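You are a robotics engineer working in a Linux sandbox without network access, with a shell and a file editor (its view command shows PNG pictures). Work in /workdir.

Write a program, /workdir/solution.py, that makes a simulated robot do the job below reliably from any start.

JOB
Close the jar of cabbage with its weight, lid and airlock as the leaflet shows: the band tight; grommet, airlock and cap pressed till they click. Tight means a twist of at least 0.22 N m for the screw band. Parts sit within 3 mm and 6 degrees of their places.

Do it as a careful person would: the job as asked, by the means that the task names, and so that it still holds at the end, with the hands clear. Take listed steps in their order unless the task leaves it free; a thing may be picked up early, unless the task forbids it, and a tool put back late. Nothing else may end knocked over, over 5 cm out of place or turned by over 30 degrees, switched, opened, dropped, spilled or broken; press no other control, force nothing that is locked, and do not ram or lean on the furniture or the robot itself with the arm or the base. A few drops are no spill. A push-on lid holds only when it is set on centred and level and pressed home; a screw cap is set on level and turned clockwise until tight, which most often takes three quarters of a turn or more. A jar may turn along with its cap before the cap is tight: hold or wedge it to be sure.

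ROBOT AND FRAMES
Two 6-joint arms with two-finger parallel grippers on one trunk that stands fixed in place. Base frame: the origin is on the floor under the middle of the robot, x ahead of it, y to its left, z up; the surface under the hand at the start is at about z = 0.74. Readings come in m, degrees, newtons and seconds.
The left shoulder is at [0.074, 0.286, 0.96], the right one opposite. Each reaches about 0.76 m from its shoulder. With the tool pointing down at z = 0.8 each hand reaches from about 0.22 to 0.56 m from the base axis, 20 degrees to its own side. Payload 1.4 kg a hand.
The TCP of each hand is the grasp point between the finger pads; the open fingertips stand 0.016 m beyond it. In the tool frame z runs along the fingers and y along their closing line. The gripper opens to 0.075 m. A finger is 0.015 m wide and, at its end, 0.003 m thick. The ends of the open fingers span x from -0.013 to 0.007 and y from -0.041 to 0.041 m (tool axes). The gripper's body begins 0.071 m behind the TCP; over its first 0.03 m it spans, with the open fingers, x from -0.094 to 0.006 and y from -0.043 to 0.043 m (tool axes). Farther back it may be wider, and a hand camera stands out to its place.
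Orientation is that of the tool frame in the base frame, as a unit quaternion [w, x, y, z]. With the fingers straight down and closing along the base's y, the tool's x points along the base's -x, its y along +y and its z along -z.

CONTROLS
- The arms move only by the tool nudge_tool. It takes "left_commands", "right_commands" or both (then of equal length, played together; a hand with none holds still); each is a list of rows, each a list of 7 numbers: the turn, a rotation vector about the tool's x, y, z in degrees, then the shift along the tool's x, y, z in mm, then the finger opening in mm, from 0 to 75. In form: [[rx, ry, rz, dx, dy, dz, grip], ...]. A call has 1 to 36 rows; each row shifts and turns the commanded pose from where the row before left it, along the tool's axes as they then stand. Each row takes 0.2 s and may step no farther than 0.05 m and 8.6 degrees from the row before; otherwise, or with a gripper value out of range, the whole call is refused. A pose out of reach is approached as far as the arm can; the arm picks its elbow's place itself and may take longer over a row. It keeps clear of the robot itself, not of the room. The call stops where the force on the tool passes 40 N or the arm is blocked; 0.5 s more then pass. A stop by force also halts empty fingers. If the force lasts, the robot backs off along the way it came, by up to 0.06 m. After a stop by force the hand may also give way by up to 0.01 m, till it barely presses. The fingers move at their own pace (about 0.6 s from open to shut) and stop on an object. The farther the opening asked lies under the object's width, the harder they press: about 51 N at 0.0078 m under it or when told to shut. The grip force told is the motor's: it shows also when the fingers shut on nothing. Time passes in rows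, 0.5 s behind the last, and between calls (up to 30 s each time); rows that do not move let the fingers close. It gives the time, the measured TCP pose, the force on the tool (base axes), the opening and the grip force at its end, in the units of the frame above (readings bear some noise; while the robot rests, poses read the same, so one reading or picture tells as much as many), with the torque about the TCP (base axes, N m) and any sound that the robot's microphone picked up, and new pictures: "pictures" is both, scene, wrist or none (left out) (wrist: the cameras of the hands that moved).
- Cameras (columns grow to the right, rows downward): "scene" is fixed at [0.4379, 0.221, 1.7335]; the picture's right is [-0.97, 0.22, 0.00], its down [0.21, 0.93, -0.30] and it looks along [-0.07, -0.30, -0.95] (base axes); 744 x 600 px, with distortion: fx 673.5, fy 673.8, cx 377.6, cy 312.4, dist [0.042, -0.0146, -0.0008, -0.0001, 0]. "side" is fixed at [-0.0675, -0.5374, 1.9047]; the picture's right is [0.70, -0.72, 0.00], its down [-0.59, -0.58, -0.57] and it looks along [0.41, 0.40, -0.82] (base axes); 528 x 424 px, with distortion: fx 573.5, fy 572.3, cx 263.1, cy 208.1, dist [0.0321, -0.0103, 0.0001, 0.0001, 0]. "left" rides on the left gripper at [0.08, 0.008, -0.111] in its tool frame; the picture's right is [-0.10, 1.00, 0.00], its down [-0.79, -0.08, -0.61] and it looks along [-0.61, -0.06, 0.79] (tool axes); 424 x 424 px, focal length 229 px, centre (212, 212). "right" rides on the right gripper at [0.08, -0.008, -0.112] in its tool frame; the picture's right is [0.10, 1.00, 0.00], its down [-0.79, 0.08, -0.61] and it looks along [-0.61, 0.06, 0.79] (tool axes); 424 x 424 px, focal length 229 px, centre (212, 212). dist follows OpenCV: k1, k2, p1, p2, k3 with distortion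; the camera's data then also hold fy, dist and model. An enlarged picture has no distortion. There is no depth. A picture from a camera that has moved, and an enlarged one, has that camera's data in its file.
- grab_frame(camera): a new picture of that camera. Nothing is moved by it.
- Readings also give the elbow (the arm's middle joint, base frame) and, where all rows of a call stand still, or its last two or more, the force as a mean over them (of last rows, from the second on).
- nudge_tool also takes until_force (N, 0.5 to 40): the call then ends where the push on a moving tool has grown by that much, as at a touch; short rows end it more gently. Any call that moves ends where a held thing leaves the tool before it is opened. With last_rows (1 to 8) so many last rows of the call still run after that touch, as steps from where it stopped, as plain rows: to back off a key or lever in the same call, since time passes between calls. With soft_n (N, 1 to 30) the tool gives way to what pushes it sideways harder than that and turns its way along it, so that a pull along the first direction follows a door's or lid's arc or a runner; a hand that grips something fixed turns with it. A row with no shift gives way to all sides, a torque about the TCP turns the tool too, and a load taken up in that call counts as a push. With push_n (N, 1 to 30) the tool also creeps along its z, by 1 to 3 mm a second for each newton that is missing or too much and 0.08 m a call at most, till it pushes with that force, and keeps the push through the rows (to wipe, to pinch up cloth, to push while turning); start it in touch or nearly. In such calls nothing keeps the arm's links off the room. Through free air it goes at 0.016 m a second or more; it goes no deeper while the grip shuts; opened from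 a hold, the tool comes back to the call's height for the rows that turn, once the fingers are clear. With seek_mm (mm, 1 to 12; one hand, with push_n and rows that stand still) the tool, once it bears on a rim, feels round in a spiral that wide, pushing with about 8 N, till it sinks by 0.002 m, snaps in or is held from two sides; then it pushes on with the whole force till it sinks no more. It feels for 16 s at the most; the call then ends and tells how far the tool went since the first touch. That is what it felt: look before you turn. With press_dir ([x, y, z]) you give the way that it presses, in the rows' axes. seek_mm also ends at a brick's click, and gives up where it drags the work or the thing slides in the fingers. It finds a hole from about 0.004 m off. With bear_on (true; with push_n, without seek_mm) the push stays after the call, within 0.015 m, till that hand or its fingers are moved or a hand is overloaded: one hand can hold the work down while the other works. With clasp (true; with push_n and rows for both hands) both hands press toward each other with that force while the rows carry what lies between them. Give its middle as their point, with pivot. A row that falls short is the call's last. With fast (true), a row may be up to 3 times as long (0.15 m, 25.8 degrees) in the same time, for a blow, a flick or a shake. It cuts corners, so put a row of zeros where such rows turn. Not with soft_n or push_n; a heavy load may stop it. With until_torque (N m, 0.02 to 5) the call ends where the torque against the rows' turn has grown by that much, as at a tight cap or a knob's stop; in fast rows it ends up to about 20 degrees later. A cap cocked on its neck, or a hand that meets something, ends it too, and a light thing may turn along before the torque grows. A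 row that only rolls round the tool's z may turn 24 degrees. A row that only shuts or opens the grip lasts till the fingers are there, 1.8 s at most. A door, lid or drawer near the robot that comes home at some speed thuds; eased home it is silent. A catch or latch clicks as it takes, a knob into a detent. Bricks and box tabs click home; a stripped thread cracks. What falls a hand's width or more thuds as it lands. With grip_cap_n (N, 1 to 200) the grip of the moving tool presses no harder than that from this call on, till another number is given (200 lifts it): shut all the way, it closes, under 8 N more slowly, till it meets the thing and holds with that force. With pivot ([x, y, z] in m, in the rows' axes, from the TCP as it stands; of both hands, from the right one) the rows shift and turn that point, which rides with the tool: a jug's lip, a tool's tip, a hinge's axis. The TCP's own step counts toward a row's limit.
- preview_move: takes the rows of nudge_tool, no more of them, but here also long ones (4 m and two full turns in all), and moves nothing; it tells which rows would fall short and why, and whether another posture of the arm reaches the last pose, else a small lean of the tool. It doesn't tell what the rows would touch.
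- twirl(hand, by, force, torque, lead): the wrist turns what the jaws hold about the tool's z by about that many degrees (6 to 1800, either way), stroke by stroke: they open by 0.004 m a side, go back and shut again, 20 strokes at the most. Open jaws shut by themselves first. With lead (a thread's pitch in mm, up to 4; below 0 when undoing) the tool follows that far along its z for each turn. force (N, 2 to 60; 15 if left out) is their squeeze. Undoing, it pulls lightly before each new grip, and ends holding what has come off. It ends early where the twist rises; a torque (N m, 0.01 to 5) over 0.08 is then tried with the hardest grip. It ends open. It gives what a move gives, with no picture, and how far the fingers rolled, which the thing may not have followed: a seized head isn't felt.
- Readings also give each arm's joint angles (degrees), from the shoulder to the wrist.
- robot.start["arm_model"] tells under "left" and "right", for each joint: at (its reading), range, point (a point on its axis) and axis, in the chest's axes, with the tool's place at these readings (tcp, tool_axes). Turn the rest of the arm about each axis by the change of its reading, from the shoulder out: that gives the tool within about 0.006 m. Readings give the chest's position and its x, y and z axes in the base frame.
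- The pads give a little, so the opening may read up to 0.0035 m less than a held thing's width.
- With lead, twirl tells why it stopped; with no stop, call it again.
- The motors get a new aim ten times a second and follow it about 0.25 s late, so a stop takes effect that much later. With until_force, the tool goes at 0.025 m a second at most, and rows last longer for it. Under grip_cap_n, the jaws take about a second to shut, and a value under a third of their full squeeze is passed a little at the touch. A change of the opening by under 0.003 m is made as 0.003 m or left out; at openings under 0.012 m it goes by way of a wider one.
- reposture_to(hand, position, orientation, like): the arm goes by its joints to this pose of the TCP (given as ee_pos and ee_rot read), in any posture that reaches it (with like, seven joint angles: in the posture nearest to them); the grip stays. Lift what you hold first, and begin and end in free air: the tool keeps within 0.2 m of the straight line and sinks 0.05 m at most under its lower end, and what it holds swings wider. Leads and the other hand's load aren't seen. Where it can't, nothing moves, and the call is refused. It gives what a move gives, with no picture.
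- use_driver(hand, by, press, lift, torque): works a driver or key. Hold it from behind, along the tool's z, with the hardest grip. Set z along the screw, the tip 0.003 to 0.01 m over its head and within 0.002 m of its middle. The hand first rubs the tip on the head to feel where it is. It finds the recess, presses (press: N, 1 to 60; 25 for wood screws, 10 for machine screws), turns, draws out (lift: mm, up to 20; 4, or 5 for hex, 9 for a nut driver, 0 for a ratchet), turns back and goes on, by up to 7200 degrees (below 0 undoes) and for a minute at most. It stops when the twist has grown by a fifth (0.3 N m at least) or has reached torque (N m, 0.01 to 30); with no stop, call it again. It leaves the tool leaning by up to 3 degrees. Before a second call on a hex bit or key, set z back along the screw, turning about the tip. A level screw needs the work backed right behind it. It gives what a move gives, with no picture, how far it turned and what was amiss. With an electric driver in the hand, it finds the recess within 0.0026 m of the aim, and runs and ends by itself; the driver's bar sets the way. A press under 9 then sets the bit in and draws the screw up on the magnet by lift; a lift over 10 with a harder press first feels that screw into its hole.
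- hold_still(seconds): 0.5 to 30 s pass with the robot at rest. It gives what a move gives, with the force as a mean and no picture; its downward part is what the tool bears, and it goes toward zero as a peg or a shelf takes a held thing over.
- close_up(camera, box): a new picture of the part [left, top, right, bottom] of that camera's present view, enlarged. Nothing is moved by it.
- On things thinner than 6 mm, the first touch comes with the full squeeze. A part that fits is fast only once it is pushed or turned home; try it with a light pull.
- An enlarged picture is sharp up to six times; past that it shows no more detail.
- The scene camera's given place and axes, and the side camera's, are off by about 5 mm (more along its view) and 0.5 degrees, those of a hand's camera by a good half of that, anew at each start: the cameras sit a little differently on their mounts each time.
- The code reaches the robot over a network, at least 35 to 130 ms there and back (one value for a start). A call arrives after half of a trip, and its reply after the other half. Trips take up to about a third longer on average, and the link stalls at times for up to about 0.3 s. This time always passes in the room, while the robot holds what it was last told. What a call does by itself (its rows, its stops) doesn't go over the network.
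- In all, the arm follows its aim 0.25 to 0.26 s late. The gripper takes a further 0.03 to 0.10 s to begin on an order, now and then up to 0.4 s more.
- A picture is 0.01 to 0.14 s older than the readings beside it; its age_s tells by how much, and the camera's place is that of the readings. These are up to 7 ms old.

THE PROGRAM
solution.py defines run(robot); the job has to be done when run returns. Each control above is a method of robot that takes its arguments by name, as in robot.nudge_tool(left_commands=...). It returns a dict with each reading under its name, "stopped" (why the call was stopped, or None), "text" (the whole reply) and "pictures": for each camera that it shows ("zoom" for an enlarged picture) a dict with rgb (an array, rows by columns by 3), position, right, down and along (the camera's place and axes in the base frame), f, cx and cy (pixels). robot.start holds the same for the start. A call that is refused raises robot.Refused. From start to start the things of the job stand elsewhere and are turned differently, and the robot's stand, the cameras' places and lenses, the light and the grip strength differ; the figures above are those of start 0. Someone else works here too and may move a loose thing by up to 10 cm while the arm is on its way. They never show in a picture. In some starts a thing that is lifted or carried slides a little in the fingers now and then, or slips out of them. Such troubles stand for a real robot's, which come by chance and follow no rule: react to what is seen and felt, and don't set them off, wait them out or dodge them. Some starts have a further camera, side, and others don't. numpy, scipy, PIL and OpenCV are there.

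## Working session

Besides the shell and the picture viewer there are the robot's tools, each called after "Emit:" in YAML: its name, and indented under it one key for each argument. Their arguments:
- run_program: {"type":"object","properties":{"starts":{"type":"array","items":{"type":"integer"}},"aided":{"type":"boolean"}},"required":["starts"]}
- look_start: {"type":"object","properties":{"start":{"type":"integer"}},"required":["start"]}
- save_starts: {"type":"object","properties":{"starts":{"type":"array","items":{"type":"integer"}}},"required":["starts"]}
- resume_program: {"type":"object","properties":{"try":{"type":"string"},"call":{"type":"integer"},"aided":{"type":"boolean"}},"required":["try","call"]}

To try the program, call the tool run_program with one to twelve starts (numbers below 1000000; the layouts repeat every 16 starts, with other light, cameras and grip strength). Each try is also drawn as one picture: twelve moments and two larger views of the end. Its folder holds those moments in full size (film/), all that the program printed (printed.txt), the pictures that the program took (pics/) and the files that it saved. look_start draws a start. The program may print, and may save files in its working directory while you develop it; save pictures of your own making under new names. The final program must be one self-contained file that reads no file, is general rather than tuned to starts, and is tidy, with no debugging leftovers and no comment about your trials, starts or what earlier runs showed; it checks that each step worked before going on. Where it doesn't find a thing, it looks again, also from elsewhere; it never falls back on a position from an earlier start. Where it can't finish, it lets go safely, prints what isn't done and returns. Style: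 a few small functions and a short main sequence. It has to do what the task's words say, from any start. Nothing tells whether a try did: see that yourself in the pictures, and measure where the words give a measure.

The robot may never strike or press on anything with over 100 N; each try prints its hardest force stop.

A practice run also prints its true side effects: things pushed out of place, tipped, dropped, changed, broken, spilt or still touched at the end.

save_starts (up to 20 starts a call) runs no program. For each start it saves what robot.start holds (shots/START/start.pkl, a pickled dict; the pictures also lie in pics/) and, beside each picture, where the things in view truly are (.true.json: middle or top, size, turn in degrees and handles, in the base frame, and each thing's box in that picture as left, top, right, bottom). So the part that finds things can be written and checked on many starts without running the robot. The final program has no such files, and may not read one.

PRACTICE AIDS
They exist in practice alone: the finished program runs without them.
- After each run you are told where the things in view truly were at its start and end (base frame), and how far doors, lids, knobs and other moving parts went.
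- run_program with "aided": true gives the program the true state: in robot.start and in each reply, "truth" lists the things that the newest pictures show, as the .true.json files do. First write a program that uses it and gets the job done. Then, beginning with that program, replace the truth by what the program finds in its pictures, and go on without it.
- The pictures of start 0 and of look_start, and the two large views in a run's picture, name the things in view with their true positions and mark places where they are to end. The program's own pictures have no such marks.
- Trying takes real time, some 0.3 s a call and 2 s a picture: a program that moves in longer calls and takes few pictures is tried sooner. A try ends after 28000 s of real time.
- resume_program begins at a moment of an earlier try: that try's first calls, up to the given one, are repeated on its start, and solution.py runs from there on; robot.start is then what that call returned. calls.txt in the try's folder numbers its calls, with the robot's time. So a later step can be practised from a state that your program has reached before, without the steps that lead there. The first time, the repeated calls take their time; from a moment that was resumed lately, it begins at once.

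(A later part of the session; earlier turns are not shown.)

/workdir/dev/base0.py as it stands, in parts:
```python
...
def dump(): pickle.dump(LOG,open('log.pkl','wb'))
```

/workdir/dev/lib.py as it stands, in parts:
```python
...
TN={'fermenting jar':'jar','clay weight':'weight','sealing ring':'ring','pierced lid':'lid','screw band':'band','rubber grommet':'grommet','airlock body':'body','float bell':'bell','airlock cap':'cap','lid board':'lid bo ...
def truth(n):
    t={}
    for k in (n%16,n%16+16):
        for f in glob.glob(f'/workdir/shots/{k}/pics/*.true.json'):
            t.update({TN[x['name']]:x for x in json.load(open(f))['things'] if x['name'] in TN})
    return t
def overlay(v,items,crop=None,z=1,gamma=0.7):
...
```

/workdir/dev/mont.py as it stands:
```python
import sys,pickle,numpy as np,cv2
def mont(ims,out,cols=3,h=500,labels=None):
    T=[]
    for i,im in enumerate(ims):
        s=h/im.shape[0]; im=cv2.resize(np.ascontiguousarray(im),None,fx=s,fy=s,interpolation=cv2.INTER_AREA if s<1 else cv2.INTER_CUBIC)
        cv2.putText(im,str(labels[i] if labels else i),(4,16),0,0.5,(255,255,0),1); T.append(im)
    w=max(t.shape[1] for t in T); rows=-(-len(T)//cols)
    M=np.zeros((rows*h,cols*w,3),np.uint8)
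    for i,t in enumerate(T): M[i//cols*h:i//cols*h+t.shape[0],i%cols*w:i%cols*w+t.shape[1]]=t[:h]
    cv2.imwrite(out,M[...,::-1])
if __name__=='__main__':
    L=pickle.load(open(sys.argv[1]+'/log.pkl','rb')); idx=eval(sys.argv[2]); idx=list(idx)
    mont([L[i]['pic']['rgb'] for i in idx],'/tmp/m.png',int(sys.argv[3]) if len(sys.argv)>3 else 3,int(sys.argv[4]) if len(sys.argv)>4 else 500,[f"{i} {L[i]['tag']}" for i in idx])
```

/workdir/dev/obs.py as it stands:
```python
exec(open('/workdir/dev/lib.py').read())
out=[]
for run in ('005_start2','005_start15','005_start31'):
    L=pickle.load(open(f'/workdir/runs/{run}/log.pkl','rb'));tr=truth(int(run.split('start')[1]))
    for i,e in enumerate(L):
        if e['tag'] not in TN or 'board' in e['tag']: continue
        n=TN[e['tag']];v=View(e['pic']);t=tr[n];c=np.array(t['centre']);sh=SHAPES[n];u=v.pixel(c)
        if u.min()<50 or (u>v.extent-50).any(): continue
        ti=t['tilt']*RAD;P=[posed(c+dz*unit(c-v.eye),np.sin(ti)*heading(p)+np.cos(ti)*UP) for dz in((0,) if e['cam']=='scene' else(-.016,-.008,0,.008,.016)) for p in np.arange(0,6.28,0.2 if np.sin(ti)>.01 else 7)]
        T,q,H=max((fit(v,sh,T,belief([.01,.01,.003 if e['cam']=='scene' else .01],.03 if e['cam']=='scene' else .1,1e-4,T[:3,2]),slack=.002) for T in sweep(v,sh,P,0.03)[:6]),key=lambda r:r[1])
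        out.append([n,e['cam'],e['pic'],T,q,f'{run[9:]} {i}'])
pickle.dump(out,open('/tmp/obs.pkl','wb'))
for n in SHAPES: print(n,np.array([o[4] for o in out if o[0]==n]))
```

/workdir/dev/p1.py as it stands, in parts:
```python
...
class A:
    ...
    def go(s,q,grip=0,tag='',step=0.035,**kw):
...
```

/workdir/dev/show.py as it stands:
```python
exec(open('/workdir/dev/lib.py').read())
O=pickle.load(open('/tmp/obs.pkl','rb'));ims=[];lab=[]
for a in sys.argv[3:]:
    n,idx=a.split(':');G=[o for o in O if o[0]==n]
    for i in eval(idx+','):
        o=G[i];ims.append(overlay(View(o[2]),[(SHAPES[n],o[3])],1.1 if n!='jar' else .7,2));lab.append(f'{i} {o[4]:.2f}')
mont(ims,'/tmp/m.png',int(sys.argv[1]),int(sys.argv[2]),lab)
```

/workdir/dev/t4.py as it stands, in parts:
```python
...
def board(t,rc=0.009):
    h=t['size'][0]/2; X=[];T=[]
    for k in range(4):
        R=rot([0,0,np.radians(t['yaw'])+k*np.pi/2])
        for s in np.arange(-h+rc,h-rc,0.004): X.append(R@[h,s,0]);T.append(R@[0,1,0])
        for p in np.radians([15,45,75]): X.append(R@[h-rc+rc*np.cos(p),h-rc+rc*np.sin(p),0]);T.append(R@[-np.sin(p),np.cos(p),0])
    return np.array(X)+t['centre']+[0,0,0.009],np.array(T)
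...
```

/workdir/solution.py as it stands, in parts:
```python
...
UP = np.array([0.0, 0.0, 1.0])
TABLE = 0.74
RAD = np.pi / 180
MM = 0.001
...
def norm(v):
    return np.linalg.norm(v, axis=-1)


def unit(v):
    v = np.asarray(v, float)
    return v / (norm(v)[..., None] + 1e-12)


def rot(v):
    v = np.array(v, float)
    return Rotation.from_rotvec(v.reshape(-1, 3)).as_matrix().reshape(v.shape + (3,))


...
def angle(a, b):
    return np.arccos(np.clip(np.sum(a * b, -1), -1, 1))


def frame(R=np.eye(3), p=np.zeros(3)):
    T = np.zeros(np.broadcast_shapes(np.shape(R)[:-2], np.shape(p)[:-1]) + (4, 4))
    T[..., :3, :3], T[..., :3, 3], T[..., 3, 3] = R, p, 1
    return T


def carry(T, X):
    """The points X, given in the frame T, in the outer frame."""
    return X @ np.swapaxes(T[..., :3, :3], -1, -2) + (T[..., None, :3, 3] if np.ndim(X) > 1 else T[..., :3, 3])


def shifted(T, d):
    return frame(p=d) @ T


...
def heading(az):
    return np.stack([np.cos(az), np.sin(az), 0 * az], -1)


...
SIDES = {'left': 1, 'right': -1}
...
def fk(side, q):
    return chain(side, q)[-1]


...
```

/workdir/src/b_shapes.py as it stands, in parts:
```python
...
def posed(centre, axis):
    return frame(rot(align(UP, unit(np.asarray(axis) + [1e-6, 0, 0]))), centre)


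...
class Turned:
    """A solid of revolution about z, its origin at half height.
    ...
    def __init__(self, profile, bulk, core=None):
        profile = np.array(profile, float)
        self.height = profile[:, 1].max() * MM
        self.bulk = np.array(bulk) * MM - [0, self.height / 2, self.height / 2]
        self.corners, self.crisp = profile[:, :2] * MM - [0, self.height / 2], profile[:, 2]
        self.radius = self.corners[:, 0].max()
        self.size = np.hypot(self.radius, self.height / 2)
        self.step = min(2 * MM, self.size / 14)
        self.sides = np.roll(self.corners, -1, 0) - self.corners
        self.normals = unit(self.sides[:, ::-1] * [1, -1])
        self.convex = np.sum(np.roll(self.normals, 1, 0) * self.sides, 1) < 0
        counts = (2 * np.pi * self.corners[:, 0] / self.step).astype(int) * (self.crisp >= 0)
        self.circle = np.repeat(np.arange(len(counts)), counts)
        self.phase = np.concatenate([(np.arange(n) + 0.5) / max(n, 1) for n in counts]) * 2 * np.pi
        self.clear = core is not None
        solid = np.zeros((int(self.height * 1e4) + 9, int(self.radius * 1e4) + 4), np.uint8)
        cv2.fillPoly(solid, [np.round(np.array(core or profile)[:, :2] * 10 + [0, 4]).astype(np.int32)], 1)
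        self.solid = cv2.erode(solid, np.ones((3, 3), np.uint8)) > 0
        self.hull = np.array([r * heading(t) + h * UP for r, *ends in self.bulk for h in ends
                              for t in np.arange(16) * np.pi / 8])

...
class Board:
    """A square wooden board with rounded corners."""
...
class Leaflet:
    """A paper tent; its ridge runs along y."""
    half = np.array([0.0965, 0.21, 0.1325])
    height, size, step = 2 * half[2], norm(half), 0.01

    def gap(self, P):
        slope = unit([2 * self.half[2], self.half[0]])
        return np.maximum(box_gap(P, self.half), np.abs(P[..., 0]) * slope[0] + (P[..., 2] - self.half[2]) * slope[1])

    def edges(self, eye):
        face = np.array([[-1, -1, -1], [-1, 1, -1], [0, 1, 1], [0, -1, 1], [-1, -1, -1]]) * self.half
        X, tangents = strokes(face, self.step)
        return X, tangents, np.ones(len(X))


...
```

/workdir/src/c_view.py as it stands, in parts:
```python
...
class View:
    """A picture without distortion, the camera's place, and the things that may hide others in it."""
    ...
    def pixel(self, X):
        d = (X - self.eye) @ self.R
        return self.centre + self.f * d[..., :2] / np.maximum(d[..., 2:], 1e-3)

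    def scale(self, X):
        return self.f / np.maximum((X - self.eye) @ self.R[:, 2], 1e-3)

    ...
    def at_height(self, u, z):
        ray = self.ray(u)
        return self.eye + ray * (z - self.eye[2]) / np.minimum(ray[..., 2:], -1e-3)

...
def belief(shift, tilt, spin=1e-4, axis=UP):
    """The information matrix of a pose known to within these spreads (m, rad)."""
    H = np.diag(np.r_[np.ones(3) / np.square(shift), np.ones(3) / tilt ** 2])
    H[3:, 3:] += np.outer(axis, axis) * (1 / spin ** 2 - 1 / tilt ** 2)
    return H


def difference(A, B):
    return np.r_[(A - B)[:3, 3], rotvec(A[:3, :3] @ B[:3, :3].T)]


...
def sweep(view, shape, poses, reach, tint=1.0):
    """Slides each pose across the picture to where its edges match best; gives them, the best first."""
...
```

```bash
cd /workdir; cat > src/d_parts.py <<'E'
# ---------------------------------------------------------------- the things of the job

SHAPES = {
    'jar': Turned([(0, 0, -1), (48, 0, 0), (48, 99, 0), (26, 122, 0.3), (26, 162, 0.6), (22.5, 162, -1), (22.5, 140, -1),
                   (21, 140, 1), (0, 140, 0)], [(48, 0, 115), (28, 115, 162)],
                  [(0, 0), (45, 0), (45, 100), (21, 122), (21, 140), (0, 140)]),
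    'weight': Turned([(0, 0, 0), (18.3, 0, 0), (20.3, 0.8, 0), (21, 2.4, 0), (21, 8, 0), (20.3, 10.2, 0), (18.3, 11, 0),
                      (7, 11, 0.4), (7, 19.2, 0), (6.3, 20.6, 0), (5, 21.1, 0), (0, 21.1, 0)], [(21, 0, 11), (7, 11, 21)]),
    'ring': Turned([(19, 0, 0.7), (20.7, 0, 0.7), (21.5, 5, 0.3), (26, 5, 0.7), (26, 9, 0.7), (19, 9, 0.7)],
                   [(21.5, 0, 5), (26, 5, 9)]),
    'lid': Turned([(7.9, 0, 0.7), (17.5, 0, 0.7), (18, 5, 0.3), (26, 5, 0.7), (26, 7, 0.7), (12.5, 7, 0.5),
                   (12.5, 16, 0.7), (7.9, 16, 0.7)], [(18, 0, 5), (26, 5, 7), (12.5, 7, 16)]),
    'band': Turned([(28, 0, 0.7), (30, 0, 0.7), (30, 18.3, 0), (29.2, 21, 0.7), (21.1, 21, 0.7), (21.1, 18, 0.7),
                    (27.5, 18, 0.1)], [(30, 0, 21)]),
    'grommet': Turned([(5, 0, 0.7), (6.3, 0, 0.7), (7.5, 3, 0), (7.5, 8, 0.3), (10.3, 8, 0.7), (10.3, 16.7, 0.7), (5.6, 16.7, 0.7)],
                      [(7.5, 0, 8), (10.3, 8, 17)]),
    'body': Turned([(0, 0, 0), (3.1, 0, 0.3), (4.5, 1.8, 0), (4.5, 14, 0.3), (12, 14, 0.6), (17, 20, 0.7), (17, 74, 0.5),
                    (14.2, 74, 0.5), (14.2, 20, -1), (3.8, 20, 0), (3.8, 53.4, 0), (2.8, 56, 0.8), (0, 56, 0)],
                   [(4.5, 0, 14), (14, 14, 17), (17, 17, 74)],
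                   [(0, 0), (3.1, 0), (4.5, 1.8), (4.5, 14), (12, 14), (17, 20), (3.8, 20), (3.8, 53.4), (2.8, 56), (0, 56)]),
    'bell': Turned([(9, 0, 0.7), (11, 0, 0.7), (11, 30, 0), (10.7, 31.7, 0.3), (9.6, 32, 0), (0, 32, 0), (0, 30, 0),
                    (9, 30, 0)], [(11, 0, 32)]),
    'cap': Turned([(17.5, 0, 0.7), (20.5, 0, 0.7), (20.5, 11, 0), (20.35, 12.1, 0.7), (0, 12.1, 0), (0, 9, 0),
                   (17.5, 9, 0.2)], [(20.5, 0, 12)]),
    'lid board': Board(0.18), 'airlock board': Board(0.14), 'leaflet': Leaflet()}

E
python3 dev/obs.py >/dev/null; python3 dev/bundle.py ring lid band grommet body;  python3 dev/show.py 5 340 jar:0,1,4,5,8 grommet:1,2,3,6 band:2
```

```text
ring 15 0.72 0.79 r19>18.96(0.03) r20.7>20.48(0.18) r21.5>21.50(0.71) h5>5.82(0.12) h9>9.81(0.10) hit [0.7 0.8 0.  0.9 0.9 0.9]
lid 15 0.7 0.7 r7.9>7.92(0.04) r12.5>12.50(0.03) r17.5>17.01(0.35) r18>18.00(0.71) h5>5.65(0.19) h7>7.47(0.18) h16>16.52(0.19) hit [0.6 0.8 0.  0.6 0.9 0.7 0.6 0.9]
band 15 0.73 0.72 r21.1>21.15(0.04) r27.5>27.50(0.71) r28>28.14(0.13) r29.2>29.26(0.05) h18>18.34(0.16) h18.3>17.09(0.45) h21>21.24(0.14) hit [0.8 0.8 0.6 0.9 0.9 0.6 0. ]
grommet 15 0.76 0.79 r5>4.28(0.20) r5.6>5.66(0.03) r6.3>5.82(0.28) r7.5>7.58(0.27) h3>3.03(0.53) h8>8.18(0.33) h16.7>16.94(0.34) hit [0.6 0.5 0.7 0.  0.8 0.9 0.9]
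body 14 0.52 0.53 r2.8>2.82(0.08) r3.1>3.05(0.60) r3.8>3.83(0.04) r4.5>4.51(0.18) r12>11.96(0.37) r14.2>14.17(0.05) h1.8>2.16(0.48) h14>14.08(0.41) h20>19.98(0.30) h53.4>53.30(0.43) h56>55.89(0.32) h74>73.68(0.32) hit [0.  1.  0.5 0.  0.8 0.7 0.4 0.6 0.  0.6 0.7 0.7 0. ]
```

View /tmp/m.png

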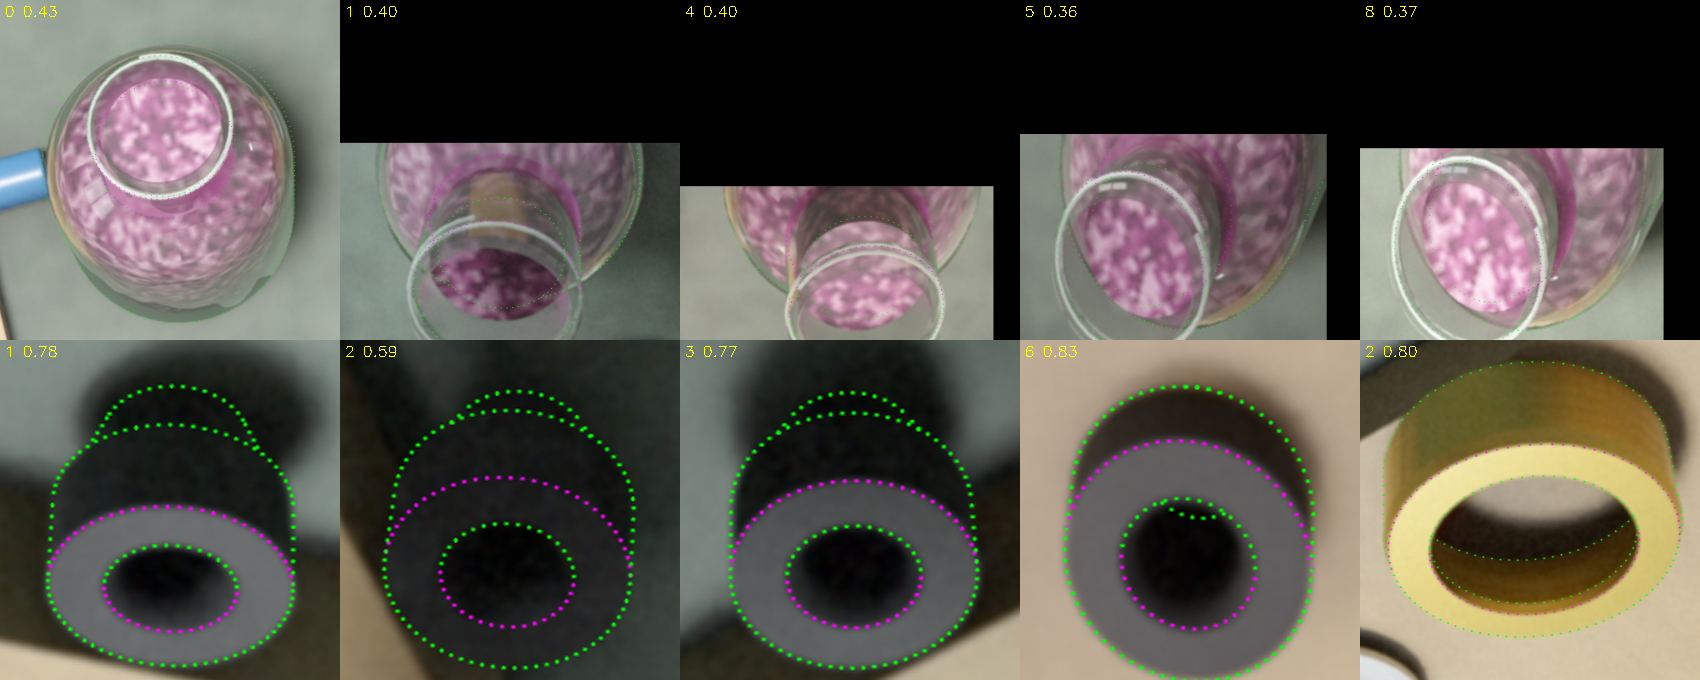

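```bash
cd /workdir; cat >> src/d_parts.py <<'E'
PARTS = ['weight', 'ring', 'lid', 'band', 'grommet', 'body', 'bell', 'cap']
BOARDS = ['lid board', 'airlock board']
WOOD = np.array([210, 183, 143])
COLOURS = {  # from shade to glare, in a light in which the boards look like WOOD
    'jar': [(70, 35, 52), (135, 70, 105), (200, 150, 178)],
    'weight': [(150, 135, 105), (205, 190, 155), (223, 207, 176), (232, 224, 208)],
    'ring': [(150, 65, 22), (205, 105, 45), (227, 143, 83), (228, 175, 135)],
    'lid': [(70, 68, 66), (140, 136, 130), (231, 226, 216), (250, 250, 250)],
    'band': [(80, 60, 18), (128, 98, 29), (200, 165, 70), (233, 221, 177)],
    'grommet': [(20, 18, 17), (45, 42, 40), (100, 94, 88)],
    'body': [(120, 128, 128), (166, 176, 173), (235, 235, 232)],
    'bell': [(35, 65, 100), (81, 131, 174), (125, 167, 192), (174, 195, 210)],
    'cap': [(130, 25, 20), (196, 59, 42), (225, 129, 119), (230, 175, 168)],
    'leaflet': [(150, 148, 142), (235, 231, 222)],
    **dict.fromkeys(BOARDS, [(70, 52, 32), (150, 125, 90), WOOD, (226, 206, 175)])}


E
cat > src/e_room.py <<'E'
# ---------------------------------------------------------------- what stands where

class Room(dict):
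    """The known poses of the things, by name."""

    def gap(self, P, skip=()):
        """How far points are from the table and from the things on it."""
        gap = P[..., 2] - TABLE
        for name, T in self.items():
            if name not in skip:
                near = norm(P - T[:3, 3]) < SHAPES[name].size + 0.05
                gap[near] = np.minimum(gap[near], SHAPES[name].gap(carry(np.linalg.inv(T), P[near])))
        return gap

    def ground(self):
        return Room({name: self[name] for name in BOARDS if name in self})

    def rested(self, name, T, eye):
        """The pose, moved along the line of sight till the thing lies on the table or on a board."""
        shape, down = SHAPES[name], unit(T[:3, 3] - eye)
        if name not in PARTS:
            return shifted(T, down * (TABLE + shape.height / 2 - T[2, 3]) / down[2])
        hull = shape.hull
        if name in ('grommet', 'body') and T[2, 2] > 0.98 and self.ground().gap(T[None, :3, 3] * [1, 1, 0] + UP * (TABLE + 0.009)) < 0:
            hull = hull[norm(hull[:, :2]) > shape.bulk[0, 0] + MM]
        hull = np.r_[hull, 0.7 * hull * [1, 1, 1 / 0.7]]
        steps = np.arange(-0.05, 0.05, 0.5 * MM)[:, None] * down
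        free = self.ground().gap(carry(T, hull) + steps[:, None]).min(1) > -0.6 * MM
        return shifted(T, steps[max(np.argmin(np.r_[free, False]) - 2, 0)])


def likeness(rgb, colours, tolerance=0.04):
    """How near each pixel is to a range of colours, 0 to 1."""
    def features(c):
        return np.log(np.float32(c) + 8) @ np.float32([[1, 0, 0], [-1, -1, 0.15], [0, 1, 0]])
    pixels, ends, least = features(rgb), features(colours), np.inf
    for a, b in zip(ends[:-1], ends[1:]):
        t = np.clip((pixels - a) @ (b - a) / np.sum((b - a) ** 2), 0, 1)[..., None]
        nearest = a + t * (b - a)
        least = np.minimum(least, norm(pixels - nearest) / (tolerance + 0.12 * norm(nearest[..., :2])))
    return np.exp(-0.5 * least ** 2)


def silhouette(view, X):
    mask = np.zeros(view.rgb.shape[:2], np.uint8)
    return cv2.fillConvexPoly(mask, cv2.convexHull(np.clip(view.pixel(X), -9999, 9999).astype(np.int32)), 1) > 0


def balance(view, room):
    """The gains that make the boards in view look like WOOD."""
    tops = [silhouette(view, carry(room[b], SHAPES[b].outline * 0.9 + UP * 0.009)) for b in BOARDS if b in room]
    pixels = view.rgb[np.any(tops, 0) & (likeness(view.rgb, COLOURS[BOARDS[0]], 0.08) > 0.3)] if tops else []
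    return WOOD / np.median(pixels, 0) if len(pixels) > 300 else np.ones(3)


def spots(view, gains, room, name):
    """Points on the table where the colour of a thing gathers, the likeliest first."""
    shape, rgb = SHAPES[name], view.rgb * gains
    area = silhouette(view, np.array([[x, y, TABLE] for x in (0.15, 0.9 if name == 'leaflet' else 0.78) for y in (-0.6, 0.6)]))
    if not area.any():
        return
    mat = likeness(rgb, np.median(rgb[area], 0) * np.array([[0.3], [1], [1.25]]))
    _, labels, sizes, _ = cv2.connectedComponentsWithStats(cv2.erode(np.uint8(mat > 0.4), np.ones((3, 3))))
    large = np.isin(labels, 1 + np.flatnonzero(sizes[1:, 4] > 0.2 * sizes[1:, 4].max(initial=0)))
    if large.any():
        area &= cv2.fillConvexPoly(np.zeros(area.shape, np.uint8), cv2.convexHull(cv2.findNonZero(np.uint8(large))), 1) > 0
    for other, T in room.items():
        if other != name and (other not in BOARDS or name in BOARDS):
            area &= ~silhouette(view, carry(T, SHAPES[other].hull))
    own = likeness(rgb, COLOURS[name], 0.04 if name in PARTS else 0.07)
    rival = mat if name in BOARDS else mat + likeness(rgb, COLOURS[BOARDS[0]])
    width = (0.04 if name == 'jar' else shape.size) * view.scale(np.array([0.45, 0, TABLE]))
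    score = cv2.GaussianBlur(np.float32(area * own / (own + rival + 0.1)), (0, 0), 0.4 * width)
    while score.max() > 0.08:
        u = np.unravel_index(score.argmax(), score.shape)[::-1]
        yield view.at_height(np.array(u, float), TABLE + (0.018 if name in PARTS else shape.height / 2))
        cv2.circle(score, tuple(map(int, u)), int(1.2 * width), 0, -1)


def attitudes(name):
    """The orientations in which a thing may be found."""
    if name not in PARTS:
        return rot(np.outer({'jar': [0], 'leaflet': np.arange(-60, 61, 2)}.get(name, np.arange(0, 90, 2)), UP) * RAD)
    tilts = np.linspace(0, np.pi, 2 * int(np.clip(SHAPES[name].size / 0.0035, 5, 10)) + 1)
    axes = [np.sin(t) * heading(az) + np.cos(t) * UP for t in tilts
            for az in np.linspace(0, 2 * np.pi, 1 + int(2 * len(tilts) * np.sin(t)), endpoint=False)]
    return posed(np.zeros(3), np.array(axes))[:, :3, :3]


def polish(view, room, name, T, slack=2 * MM):
    """Fits a thing that lies on the table to a view from afar."""
    shape = SHAPES[name]
    if name not in PARTS:
        prior = belief([0.02, 0.02, 1e-4], 1e-4, 1e-4 if name == 'jar' else 0.1)
        return fit(view, shape, room.rested(name, T, view.eye), prior, slack=slack * shape.step / 0.002)[:2]
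    T = fit(view, shape, T, belief(0.006, 0.2, axis=T[:3, 2]), slack=slack)[0]
    axis, sway = T[:3, 2], 0.1
    if abs(axis[2]) > np.cos(8 * RAD):
        axis, sway = UP * np.sign(axis[2]), 0.005
    elif abs(axis[2]) < np.sin(10 * RAD):
        axis, sway = unit(axis * [1, 1, 0]), 0.03
    T = room.rested(name, posed(T[:3, 3], axis), view.eye)
    return fit(view, shape, T, belief([0.01, 0.01, 0.001], sway, axis=axis), slack=MM)[:2]


def recognise(view, gains, room, name, spot):
    """The pose of a thing near a spot that suits the view best, and how well."""
    shape = SHAPES[name]
    tint = likeness(view.rgb * gains, COLOURS[name], 0.06)
    span = int(1.5 * shape.step * view.scale(spot)) + 1
    tint = 0.3 + 0.7 * cv2.dilate(np.float32(tint), np.ones((span, span))) if name != 'body' else 1.0
    poses = sweep(view, shape, frame(attitudes(name), spot), min(0.9 * shape.size, 0.12), tint)
    distinct = []
    for T in poses[:60]:
        if all(angle(T[:3, 2], S[:3, 2]) > 0.3 or norm(difference(T, S)[:3]) > 0.004 for S in distinct):
            distinct.append(T)
    return max((polish(view, room, name, T) for T in distinct[:8 if name in PARTS else 3]), key=lambda found: found[1])


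E
python3 - <<'E'
s=open('/workdir/src/b_shapes.py').read()
s=s.replace("""self.step)

    def gap(self, P):
        return box_gap""","""self.step)
        self.hull = self.outline + UP * self.height / 2

    def gap(self, P):
        return box_gap""")
s=s.replace("""    height, size, step = 2 * half[2], norm(half), 0.01
""","""    height, size, step = 2 * half[2], norm(half), 0.01
    hull = np.array([(x, y, 1 - 2 * abs(x)) for x in (-1, 0, 1) for y in (-1, 1)]) * half
""")
open('/workdir/src/b_shapes.py','w').write(s)
E
cat > dev/p3.py <<'E'
import pickle,contextlib
exec(open('/workdir/dev/p1.py').read().split('def run')[0])
def run(robot):
  L=[]
  for side in('right','left'):
    a=A(robot,side);a.go(np.radians([80*SIDES[side],-15,95,70,0,0]),grip=75)
  def pic(cam,box,tag):
    r=robot.close_up(camera=cam,box=box);L.append(dict(cam=cam,tag=tag,pic=r['pictures']['zoom'],truth=r['truth']));return r
  for cam in('scene','side'):
    if cam not in robot.start['pictures']: continue
    base=View(robot.start['pictures'][cam]);r=pic(cam,[0,0,*base.extent.tolist()],'all')
    for t in r['truth']:
        big=max(t['size'])>.1
        if cam=='side' and big: continue
        b=base.box(np.array(t['centre']),np.linalg.norm(t['size'][:2])*.65 if big else .06)
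        if b: pic(cam,b,t['name'])
  pickle.dump(L,open('log.pkl','wb'))
E
cat src/*.py dev/p3.py > solution.py; python3 -c "
exec(open('solution.py').read());print(fk('left',np.radians([80,-15,95,70,0,0]))[:3,3])"
```

```text
[0.106 0.561 1.087]
```

Emit:
run_program:
  starts: [32,33,34,35,36,37,38,39,40,42,43,46]
  aided: true

```text
start 32: the program ran to its end; ended at 11 s after 21 calls; force stops 0; side effects: none; picture: runs/009_start32/film.png
truly, at the start (base frame, m): fermenting jar middle [0.416, -0.057, 0.821], turned -108.0 degrees; clay weight middle [0.484, 0.08, 0.768], turned -101.0 degrees; sealing ring middle [0.527, 0.19, 0.762], turned 180.0 degrees; pierced lid middle [0.34, 0.094, 0.761], turned 22.0 degrees; float bell middle [0.511, -0.32, 0.756], turned -43.0 degrees; screw band middle [0.383, 0.229, 0.763], turned -133.0 degrees; rubber grommet middle [0.512, -0.262, 0.748], turned -57.0 degrees; airlock body middle [0.459, -0.158, 0.757], turned 87.0 degrees; airlock cap middle [0.352, -0.287, 0.758], turned -79.0 degrees; airlock board middle [0.43, -0.26, 0.749], turned -90.0 degrees; lid board middle [0.448, 0.134, 0.749], turned -101.0 degrees
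truly, at the end (base frame, m): fermenting jar middle [0.416, -0.057, 0.821], turned -108.0 degrees; clay weight middle [0.484, 0.08, 0.768], turned -101.0 degrees; sealing ring middle [0.527, 0.19, 0.762], turned 180.0 degrees; pierced lid middle [0.34, 0.094, 0.761], turned 22.0 degrees; float bell middle [0.511, -0.32, 0.756], turned -43.0 degrees; screw band middle [0.383, 0.229, 0.763], turned -133.0 degrees; rubber grommet middle [0.512, -0.262, 0.748], turned -57.0 degrees; airlock body middle [0.459, -0.158, 0.757], turned 87.0 degrees; airlock cap middle [0.352, -0.287, 0.758], turned -79.0 degrees

start 33: the program ran to its end; ended at 10 s after 21 calls; force stops 0; side effects: none; picture: runs/009_start33/film.png
truly, at the start (base frame, m): fermenting jar middle [0.504, -0.053, 0.821], turned 105.0 degrees; clay weight middle [0.495, 0.127, 0.768], turned 137.0 degrees; sealing ring middle [0.544, 0.21, 0.762], turned -87.0 degrees; pierced lid middle [0.394, 0.104, 0.753], turned 167.0 degrees; float bell middle [0.483, -0.145, 0.774], turned 42.0 degrees; screw band middle [0.437, 0.228, 0.768], turned -44.0 degrees; rubber grommet middle [0.389, -0.178, 0.75], turned -91.0 degrees; airlock body middle [0.571, -0.247, 0.757], turned 3.0 degrees; airlock cap middle [0.444, -0.246, 0.764], turned -90.0 degrees; airlock board middle [0.48, -0.21, 0.749], turned -90.0 degrees; lid board middle [0.5, 0.161, 0.749], turned -87.0 degrees
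truly, at the end (base frame, m): fermenting jar middle [0.504, -0.053, 0.821], turned 105.0 degrees; clay weight middle [0.495, 0.127, 0.768], turned 137.0 degrees; sealing ring middle [0.544, 0.21, 0.762], turned -87.0 degrees; pierced lid middle [0.394, 0.104, 0.753], turned 167.0 degrees; float bell middle [0.483, -0.145, 0.774], turned 42.0 degrees; screw band middle [0.437, 0.228, 0.768], turned -44.0 degrees; rubber grommet middle [0.389, -0.178, 0.75], turned -91.0 degrees; airlock body middle [0.571, -0.247, 0.757], turned 3.0 degrees; airlock cap middle [0.444, -0.246, 0.764], turned -90.0 degrees

start 34: the program ran to its end; ended at 8 s after 21 calls; force stops 0; side effects: none; picture: runs/009_start34/film.png
truly, at the start (base frame, m): fermenting jar middle [0.453, -0.108, 0.821], turned -89.0 degrees; clay weight middle [0.51, 0.065, 0.768], turned -31.0 degrees; sealing ring middle [0.483, 0.199, 0.762], turned -89.0 degrees; pierced lid middle [0.411, 0.071, 0.766], turned 32.0 degrees; float bell middle [0.423, -0.174, 0.751], turned 180.0 degrees; screw band middle [0.376, 0.155, 0.768], turned 89.0 degrees; rubber grommet middle [0.349, -0.221, 0.748], turned 137.0 degrees; airlock body middle [0.505, -0.376, 0.757], turned -99.0 degrees; airlock cap middle [0.366, -0.327, 0.757], turned 32.0 degrees; airlock board middle [0.43, -0.26, 0.749], turned -90.0 degrees; lid board middle [0.438, 0.152, 0.749], turned -89.0 degrees
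truly, at the end (base frame, m): fermenting jar middle [0.453, -0.108, 0.821], turned -89.0 degrees; clay weight middle [0.51, 0.065, 0.768], turned -31.0 degrees; sealing ring middle [0.483, 0.199, 0.762], turned -89.0 degrees; pierced lid middle [0.411, 0.071, 0.766], turned 32.0 degrees; float bell middle [0.423, -0.174, 0.751], turned 180.0 degrees; screw band middle [0.376, 0.155, 0.768], turned 89.0 degrees; rubber grommet middle [0.349, -0.221, 0.748], turned 137.0 degrees; airlock body middle [0.505, -0.376, 0.757], turned -99.0 degrees; airlock cap middle [0.366, -0.327, 0.757], turned 32.0 degrees

start 35: the program ran to its end; ended at 10 s after 21 calls; force stops 0; side effects: none; picture: runs/009_start35/film.png
truly, at the start (base frame, m): fermenting jar middle [0.417, -0.059, 0.821], turned 156.0 degrees; clay weight middle [0.401, 0.055, 0.768], turned -164.0 degrees; sealing ring middle [0.425, 0.173, 0.762], turned -88.0 degrees; pierced lid middle [0.336, 0.078, 0.766], turned -88.0 degrees; float bell middle [0.511, -0.255, 0.756], turned -114.0 degrees; screw band middle [0.309, 0.223, 0.762], turned 56.0 degrees; rubber grommet middle [0.412, -0.177, 0.748], turned 91.0 degrees; airlock body middle [0.535, -0.396, 0.757], turned 15.0 degrees; airlock cap middle [0.355, -0.312, 0.759], turned -153.0 degrees; airlock board middle [0.43, -0.26, 0.749], turned -90.0 degrees; lid board middle [0.381, 0.126, 0.749], turned -88.0 degrees; airlock leaflet middle [0.72, -0.125, 0.873], turned -73.0 degrees
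truly, at the end (base frame, m): fermenting jar middle [0.417, -0.059, 0.821], turned 156.0 degrees; clay weight middle [0.401, 0.055, 0.768], turned -164.0 degrees; sealing ring middle [0.425, 0.173, 0.762], turned -88.0 degrees; pierced lid middle [0.336, 0.078, 0.766], turned -88.0 degrees; float bell middle [0.511, -0.255, 0.756], turned -114.0 degrees; screw band middle [0.309, 0.223, 0.762], turned 56.0 degrees; rubber grommet middle [0.412, -0.177, 0.748], turned 91.0 degrees; airlock body middle [0.535, -0.396, 0.757], turned 15.0 degrees; airlock cap middle [0.355, -0.312, 0.759], turned -153.0 degrees

start 36: the program ran to its end; ended at 7 s after 21 calls; force stops 0; side effects: none; picture: runs/009_start36/film.png
truly, at the start (base frame, m): fermenting jar middle [0.478, -0.079, 0.821], turned -3.0 degrees; clay weight middle [0.532, 0.103, 0.768], turned -52.0 degrees; sealing ring middle [0.512, 0.196, 0.762], turned 101.0 degrees; pierced lid middle [0.454, 0.036, 0.766], turned -65.0 degrees; float bell middle [0.512, -0.275, 0.774], turned -86.0 degrees; screw band middle [0.414, 0.114, 0.768], turned 180.0 degrees; rubber grommet middle [0.412, -0.223, 0.758], turned -88.0 degrees; airlock body middle [0.411, -0.382, 0.757], turned -111.0 degrees; airlock cap middle [0.332, -0.279, 0.746], turned -163.0 degrees; airlock board middle [0.449, -0.258, 0.749], turned -88.0 degrees; lid board middle [0.49, 0.128, 0.749], turned -72.0 degrees
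truly, at the end (base frame, m): fermenting jar middle [0.478, -0.079, 0.821], turned -3.0 degrees; clay weight middle [0.532, 0.103, 0.768], turned -52.0 degrees; sealing ring middle [0.512, 0.196, 0.762], turned 101.0 degrees; pierced lid middle [0.454, 0.036, 0.766], turned -65.0 degrees; float bell middle [0.512, -0.275, 0.774], turned -86.0 degrees; screw band middle [0.414, 0.114, 0.768], turned 180.0 degrees; rubber grommet middle [0.412, -0.223, 0.758], turned -88.0 degrees; airlock body middle [0.411, -0.382, 0.757], turned -111.0 degrees; airlock cap middle [0.332, -0.279, 0.746], turned -163.0 degrees

start 37: the program ran to its end; ended at 8 s after 21 calls; force stops 0; side effects: none; picture: runs/009_start37/film.png
truly, at the start (base frame, m): fermenting jar middle [0.402, -0.075, 0.821], turned -90.0 degrees; clay weight middle [0.439, 0.07, 0.768], turned -146.0 degrees; sealing ring middle [0.495, 0.211, 0.759], turned 119.0 degrees; pierced lid middle [0.351, 0.116, 0.766], turned -9.0 degrees; float bell middle [0.417, -0.177, 0.756], turned -102.0 degrees; screw band middle [0.388, 0.182, 0.768], turned -101.0 degrees; rubber grommet middle [0.376, -0.223, 0.758], turned -92.0 degrees; airlock body middle [0.318, -0.214, 0.757], turned -171.0 degrees; airlock cap middle [0.38, -0.336, 0.759], turned 109.0 degrees; airlock board middle [0.411, -0.26, 0.749], turned -92.0 degrees; lid board middle [0.425, 0.128, 0.749], turned -101.0 degrees
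truly, at the end (base frame, m): fermenting jar middle [0.402, -0.075, 0.821], turned -90.0 degrees; clay weight middle [0.439, 0.07, 0.768], turned -146.0 degrees; sealing ring middle [0.495, 0.211, 0.759], turned 119.0 degrees; pierced lid middle [0.351, 0.116, 0.766], turned -9.0 degrees; float bell middle [0.417, -0.177, 0.756], turned -102.0 degrees; screw band middle [0.388, 0.182, 0.768], turned -101.0 degrees; rubber grommet middle [0.376, -0.223, 0.758], turned -92.0 degrees; airlock body middle [0.318, -0.214, 0.757], turned -171.0 degrees; airlock cap middle [0.38, -0.336, 0.759], turned 109.0 degrees

start 38: the program ran to its end; ended at 9 s after 21 calls; force stops 0; side effects: none; picture: runs/009_start38/film.png
truly, at the start (base frame, m): fermenting jar middle [0.479, -0.064, 0.821], turned -13.0 degrees; clay weight middle [0.53, 0.143, 0.768], turned -139.0 degrees; sealing ring middle [0.531, 0.245, 0.762], turned -130.0 degrees; pierced lid middle [0.442, 0.045, 0.753], turned -100.0 degrees; float bell middle [0.318, -0.264, 0.751], turned -91.0 degrees; screw band middle [0.391, 0.146, 0.763], turned -151.0 degrees; rubber grommet middle [0.515, -0.238, 0.749], turned 107.0 degrees; airlock body middle [0.422, -0.399, 0.757], turned 7.0 degrees; airlock cap middle [0.415, -0.339, 0.758], turned 0.0 degrees; airlock board middle [0.43, -0.26, 0.749], turned -90.0 degrees; lid board middle [0.492, 0.162, 0.749], turned -82.0 degrees
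truly, at the end (base frame, m): fermenting jar middle [0.479, -0.064, 0.821], turned -13.0 degrees; clay weight middle [0.53, 0.143, 0.768], turned -139.0 degrees; sealing ring middle [0.531, 0.245, 0.762], turned -130.0 degrees; pierced lid middle [0.442, 0.045, 0.753], turned -100.0 degrees; float bell middle [0.318, -0.264, 0.751], turned -91.0 degrees; screw band middle [0.391, 0.146, 0.763], turned -151.0 degrees; rubber grommet middle [0.515, -0.238, 0.749], turned 107.0 degrees; airlock body middle [0.422, -0.399, 0.757], turned 7.0 degrees; airlock cap middle [0.415, -0.339, 0.758], turned 0.0 degrees

start 39: the program ran to its end; ended at 11 s after 21 calls; force stops 0; side effects: none; picture: runs/009_start39/film.png
truly, at the start (base frame, m): fermenting jar middle [0.401, 0.013, 0.821], turned -57.0 degrees; clay weight middle [0.476, 0.182, 0.768], turned 29.0 degrees; sealing ring middle [0.46, 0.324, 0.762], turned 63.0 degrees; pierced lid middle [0.342, 0.145, 0.753], turned 109.0 degrees; float bell middle [0.437, -0.055, 0.751], turned -174.0 degrees; screw band middle [0.307, 0.344, 0.761], turned -21.0 degrees; rubber grommet middle [0.271, -0.116, 0.748], turned 88.0 degrees; airlock body middle [0.492, -0.294, 0.757], turned 124.0 degrees; airlock cap middle [0.416, -0.144, 0.764], turned 63.0 degrees; airlock board middle [0.38, -0.16, 0.749], turned -90.0 degrees; lid board middle [0.402, 0.257, 0.749], turned -87.0 degrees
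truly, at the end (base frame, m): fermenting jar middle [0.401, 0.013, 0.821], turned -57.0 degrees; clay weight middle [0.476, 0.182, 0.768], turned 29.0 degrees; sealing ring middle [0.46, 0.324, 0.762], turned 63.0 degrees; pierced lid middle [0.342, 0.145, 0.753], turned 109.0 degrees; float bell middle [0.437, -0.055, 0.751], turned -174.0 degrees; screw band middle [0.307, 0.344, 0.761], turned -21.0 degrees; rubber grommet middle [0.271, -0.116, 0.748], turned 88.0 degrees; airlock body middle [0.492, -0.294, 0.757], turned 124.0 degrees; airlock cap middle [0.416, -0.144, 0.764], turned 63.0 degrees

start 40: the program ran to its end; ended at 9 s after 21 calls; force stops 0; side effects: none; picture: runs/009_start40/film.png
truly, at the start (base frame, m): fermenting jar middle [0.528, -0.034, 0.821], turned -158.0 degrees; clay weight middle [0.62, 0.16, 0.761], turned -74.0 degrees; sealing ring middle [0.545, 0.216, 0.762], turned -118.0 degrees; pierced lid middle [0.446, 0.14, 0.766], turned 117.0 degrees; float bell middle [0.438, -0.164, 0.774], turned -83.0 degrees; screw band middle [0.52, 0.331, 0.763], turned 61.0 degrees; rubber grommet middle [0.404, -0.177, 0.758], turned -83.0 degrees; airlock body middle [0.581, -0.172, 0.757], turned 96.0 degrees; airlock cap middle [0.422, -0.265, 0.764], turned 84.0 degrees; airlock board middle [0.444, -0.209, 0.749], turned -83.0 degrees; lid board middle [0.504, 0.214, 0.749], turned -63.0 degrees
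truly, at the end (base frame, m): fermenting jar middle [0.528, -0.034, 0.821], turned -158.0 degrees; clay weight middle [0.62, 0.16, 0.761], turned -74.0 degrees; sealing ring middle [0.545, 0.216, 0.762], turned -118.0 degrees; pierced lid middle [0.446, 0.14, 0.766], turned 117.0 degrees; float bell middle [0.438, -0.164, 0.774], turned -83.0 degrees; screw band middle [0.52, 0.331, 0.763], turned 61.0 degrees; rubber grommet middle [0.404, -0.177, 0.758], turned -83.0 degrees; airlock body middle [0.581, -0.172, 0.757], turned 96.0 degrees; airlock cap middle [0.422, -0.265, 0.764], turned 84.0 degrees

start 42: the program ran to its end; ended at 9 s after 21 calls; force stops 0; side effects: none; picture: runs/009_start42/film.png
truly, at the start (base frame, m): fermenting jar middle [0.491, 0.033, 0.821], turned 24.0 degrees; clay weight middle [0.485, 0.172, 0.768], turned -84.0 degrees; sealing ring middle [0.454, 0.286, 0.762], turned -164.0 degrees; pierced lid middle [0.393, 0.163, 0.766], turned -84.0 degrees; float bell middle [0.434, -0.144, 0.774], turned 45.0 degrees; screw band middle [0.384, 0.254, 0.768], turned -84.0 degrees; rubber grommet middle [0.394, -0.124, 0.758], turned -90.0 degrees; airlock body middle [0.493, -0.26, 0.757], turned -99.0 degrees; airlock cap middle [0.372, -0.19, 0.764], turned 33.0 degrees; lid board middle [0.434, 0.213, 0.749], turned -84.0 degrees; airlock board middle [0.43, -0.16, 0.749], turned -90.0 degrees
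truly, at the end (base frame, m): fermenting jar middle [0.491, 0.033, 0.821], turned 24.0 degrees; clay weight middle [0.485, 0.172, 0.768], turned -84.0 degrees; sealing ring middle [0.454, 0.286, 0.762], turned -164.0 degrees; pierced lid middle [0.393, 0.163, 0.766], turned -84.0 degrees; float bell middle [0.434, -0.144, 0.774], turned 45.0 degrees; screw band middle [0.384, 0.254, 0.768], turned -84.0 degrees; rubber grommet middle [0.394, -0.124, 0.758], turned -90.0 degrees; airlock body middle [0.493, -0.26, 0.757], turned -99.0 degrees; airlock cap middle [0.372, -0.19, 0.764], turned 33.0 degrees

start 43: the program ran to its end; ended at 10 s after 21 calls; force stops 0; side effects: none; picture: runs/009_start43/film.png
truly, at the start (base frame, m): fermenting jar middle [0.44, 0.082, 0.821], turned 120.0 degrees; clay weight middle [0.503, 0.226, 0.768], turned -53.0 degrees; sealing ring middle [0.525, 0.319, 0.762], turned -178.0 degrees; pierced lid middle [0.408, 0.265, 0.766], turned 63.0 degrees; float bell middle [0.506, -0.042, 0.774], turned -164.0 degrees; screw band middle [0.413, 0.415, 0.763], turned 8.0 degrees; rubber grommet middle [0.42, -0.081, 0.758], turned -76.0 degrees; airlock body middle [0.507, -0.133, 0.781], turned -76.0 degrees; airlock cap middle [0.437, -0.151, 0.764], turned -76.0 degrees; lid board middle [0.458, 0.31, 0.749], turned -113.0 degrees
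truly, at the end (base frame, m): fermenting jar middle [0.44, 0.082, 0.821], turned 120.0 degrees; clay weight middle [0.503, 0.226, 0.768], turned -53.0 degrees; sealing ring middle [0.525, 0.319, 0.762], turned -178.0 degrees; pierced lid middle [0.408, 0.265, 0.766], turned 63.0 degrees; float bell middle [0.506, -0.042, 0.774], turned -164.0 degrees; screw band middle [0.413, 0.415, 0.763], turned 8.0 degrees; rubber grommet middle [0.42, -0.081, 0.758], turned -76.0 degrees; airlock body middle [0.507, -0.133, 0.781], turned -76.0 degrees; airlock cap middle [0.437, -0.151, 0.764], turned -76.0 degrees

start 46: the program ran to its end; ended at 11 s after 21 calls; force stops 0; side effects: none; picture: runs/009_start46/film.png
truly, at the start (base frame, m): fermenting jar middle [0.488, -0.047, 0.821], turned -85.0 degrees; clay weight middle [0.55, 0.105, 0.761], turned -115.0 degrees; sealing ring middle [0.505, 0.195, 0.762], turned -137.0 degrees; pierced lid middle [0.394, 0.086, 0.766], turned -108.0 degrees; float bell middle [0.368, -0.197, 0.751], turned 103.0 degrees; screw band middle [0.343, 0.243, 0.762], turned 32.0 degrees; rubber grommet middle [0.577, -0.244, 0.748], turned -64.0 degrees; airlock body middle [0.506, -0.244, 0.781], turned -90.0 degrees; airlock cap middle [0.443, -0.264, 0.764], turned -147.0 degrees; lid board middle [0.445, 0.177, 0.749], turned -72.0 degrees; airlock board middle [0.47, -0.208, 0.749], turned -90.0 degrees
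truly, at the end (base frame, m): fermenting jar middle [0.488, -0.047, 0.821], turned -85.0 degrees; clay weight middle [0.55, 0.105, 0.761], turned -115.0 degrees; sealing ring middle [0.505, 0.195, 0.762], turned -137.0 degrees; pierced lid middle [0.394, 0.086, 0.766], turned -108.0 degrees; float bell middle [0.368, -0.197, 0.751], turned 103.0 degrees; screw band middle [0.343, 0.243, 0.762], turned 32.0 degrees; rubber grommet middle [0.577, -0.244, 0.748], turned -64.0 degrees; airlock body middle [0.506, -0.244, 0.781], turned -90.0 degrees; airlock cap middle [0.443, -0.264, 0.764], turned -147.0 degrees
```

```bash
cd /workdir
cat > dev/s1.py <<'E'
exec(open('/workdir/dev/lib.py').read())
cv2.setNumThreads(1)
cam=os.environ.get('CAM','scene');ims=[];lab=[]
for n in map(int,sys.argv[1:]):
    L=[e for e in pickle.load(open(f'/workdir/runs/009_start{n}/log.pkl','rb')) if e['cam']==cam];tr=truth(n)
    over=View(L[0]['pic']);room=Room();t0=time.time();line=[]
    def shoot(spot,name):
        r=max(.06,SHAPES[name].size*1.3)
        for e in L[1:]:
            v=View(e['pic'])
            if (TN[e['tag']]==name or (name in PARTS and TN[e['tag']] in PARTS)) and norm(v.pixel(spot)-v.extent/2)/v.scale(spot)<.45*r: return v
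        return over
    for name in BOARDS+['leaflet','jar','cap','bell','ring','band','weight','lid','body','grommet']:
        gains=balance(over,room);res=[]
        for k,spot in zip(range(4),spots(over,gains,room,name)):
            T,q=recognise(shoot(spot,name),gains,room,name,spot);res.append((q,k,T))
            if name in tr and norm((T[:3,3]-tr[name]['centre'])[:2])<.025 and not os.environ.get('ALL'): break
            if name=='leaflet': break
        if not res: line.append(f'{name} NONE');continue
        q,k,T=max(res,key=lambda r:r[0]);room[name]=T
        if name in tr:
            d=(T[:3,3]-tr[name]['centre'])*1000
            if name=='lid board': d0=d*[1,1,0]
            ti=angle(T[:3,2],UP)/RAD-tr[name]['tilt']
            bad=norm(d-d0)>7 or abs(ti)>7
            line.append(f"{name[:4]} {q:.2f}"+(f"#{k}" if k else '')+(f"({max(r[0] for r in res if r[1]!=k):.2f})" if len(res)>1 else '')+(f" BAD{(d-d0).round()}{ti:.0f}" if bad else ''))
            if bad and name in PARTS: ims.append(overlay(shoot(np.array(tr[name]['centre']),name),[(SHAPES[name],T)],1.4,2));lab.append(f'{n} {name} {q:.2f}')
        else: line.append(f'leaf {q:.2f}')
    print(n,round(time.time()-t0),' '.join(line),flush=True)
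    cv2.imwrite(f'/tmp/o{n}.png',overlay(over,[(SHAPES[k],T) for k,T in room.items()])[...,::-1])
if ims: pickle.dump((ims,lab),open(f'/tmp/bad{sys.argv[1]}.pkl','wb'))
E
export OMP_NUM_THREADS=1 OPENBLAS_NUM_THREADS=1; rm -f /tmp/bad*.pkl; python3 dev/s1.py 32 33 34 35 36 37 & python3 dev/s1.py 38 39 40 42 43 46; wait
```

```text
38 13 lid  0.52 airl 0.60 leaf 0.36 jar 0.26 cap 0.51 BAD[-5.  7.  1.]1 bell 0.50 BAD[-3.  7. -0.]-0 ring 0.41 band 0.67 weig 0.44#1(0.31) BAD[-0.  2.  3.]145 lid 0.41 body 0.38 BAD[-5.  8. -0.]1 grom 0.66
32 16 lid  0.76 airl 0.84 leaf 0.50 jar 0.31 cap 0.64 bell 0.56#1(0.54) BAD[-2.  4.  6.]37 ring 0.67 band 0.35 weig 0.51 BAD[1. 1. 2.]166 lid 0.44#1(0.43) BAD[ 422. -387.    5.]31 body 0.39 grom 0.51 BAD[-2. -1.  2.]16
33 12 lid  0.79 airl 0.88 leaf 0.38 jar 0.28 cap 0.64 BAD[-4.  2.  3.]8 bell 0.39 ring 0.64 band 0.36 BAD[1. 2. 5.]171 weig 0.43 BAD[-3.  1.  2.]158 lid 0.50 body 0.41 grom 0.52
39 18 lid  0.78 airl 0.90 leaf 0.55 jar 0.35 cap 0.66 bell 0.53 ring 0.81 BAD[-1.  1.  5.]9 band 0.61 weig 0.64#1(0.62) BAD[299.  27.  -8.]105 lid 0.59#3(0.49) body 0.27 BAD[ 4. -1.  4.]-12 grom 0.76(0.72) BAD[501. 353.   2.]-110
34 14 lid  0.74 airl 0.79 leaf 0.41 jar 0.36 cap 0.51 BAD[-7.  5. 14.]1 bell 0.57 ring 0.59 band 0.46 weig 0.47#3(0.29) BAD[-0. -0.  8.]119 lid 0.47 body 0.40 grom 0.40 BAD[-1. -3.  4.]24
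40 15 lid  0.70 airl 0.82 leaf 0.33 jar 0.34 cap 0.61 bell 0.43#1(0.28) BAD[ 5. -2.  3.]19 ring 0.63 band 0.32 weig 0.32#2(0.31) BAD[-170.  -18.   10.]94 lid 0.68 body 0.48 grom 0.47 BAD[ 3.  0. 10.]18
35 18 lid  0.72 airl 0.79 leaf 0.52 jar 0.30 cap 0.56 bell 0.36 BAD[ 1.  3. 16.]8 ring 0.64 band 0.40 weig 0.56(0.54) BAD[311.  83.  -8.]108 lid 0.50 body 0.46 grom 0.48 BAD[-2.  1.  2.]15
42 21 lid  0.64 airl 0.63 leaf 0.49 jar 0.26 cap 0.62 BAD[2. 4. 7.]21 bell 0.57 ring 0.47 band 0.67 weig 0.49(0.49) BAD[ 190. -278.   -8.]109 lid 0.56#3(0.44) BAD[ 295. -237.    0.]87 body 0.36 grom 0.54 BAD[ 0.  2. 10.]13
36 18 lid  0.88 airl 0.83 leaf 0.32 jar 0.33 cap 0.54 BAD[-1. -2.  1.]-180 bell 0.59 BAD[ 0. -2.  4.]31 ring 0.69 band 0.50 weig 0.58#3(0.29) BAD[-81. -70.  14.]58 lid 0.66 body 0.34 grom 0.53 BAD[-0. -2. 10.]15
43 18 lid  0.67 airl 0.70 leaf 0.53 jar 0.30 cap 0.56 bell 0.40 BAD[0. 1. 3.]15 ring 0.52 band 0.34 weig 0.48#2(0.47) BAD[182. -83.  -5.]61 lid 0.47 body 0.51 grom 0.46
37 17 lid  0.78 airl 0.80 leaf 0.52 jar 0.31 cap 0.57 bell 0.38 BAD[ 1.  4. 14.]16 ring 0.69 band 0.37 weig 0.47#3(0.29) BAD[1. 3. 2.]155 lid 0.63 body 0.43 grom 0.43 BAD[ 1.  2. 12.]51
46 24 lid  0.68 airl 0.81 leaf 0.45 jar 0.29 cap 0.54 bell 0.56 ring 0.60 band 0.44 weig 0.50#1(0.49) BAD[ 117. -165.    2.]25 lid 0.55 body 0.44#2(0.44) BAD[210. 506. -11.]112 grom 0.44 BAD[-5.  3.  1.]-180
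```

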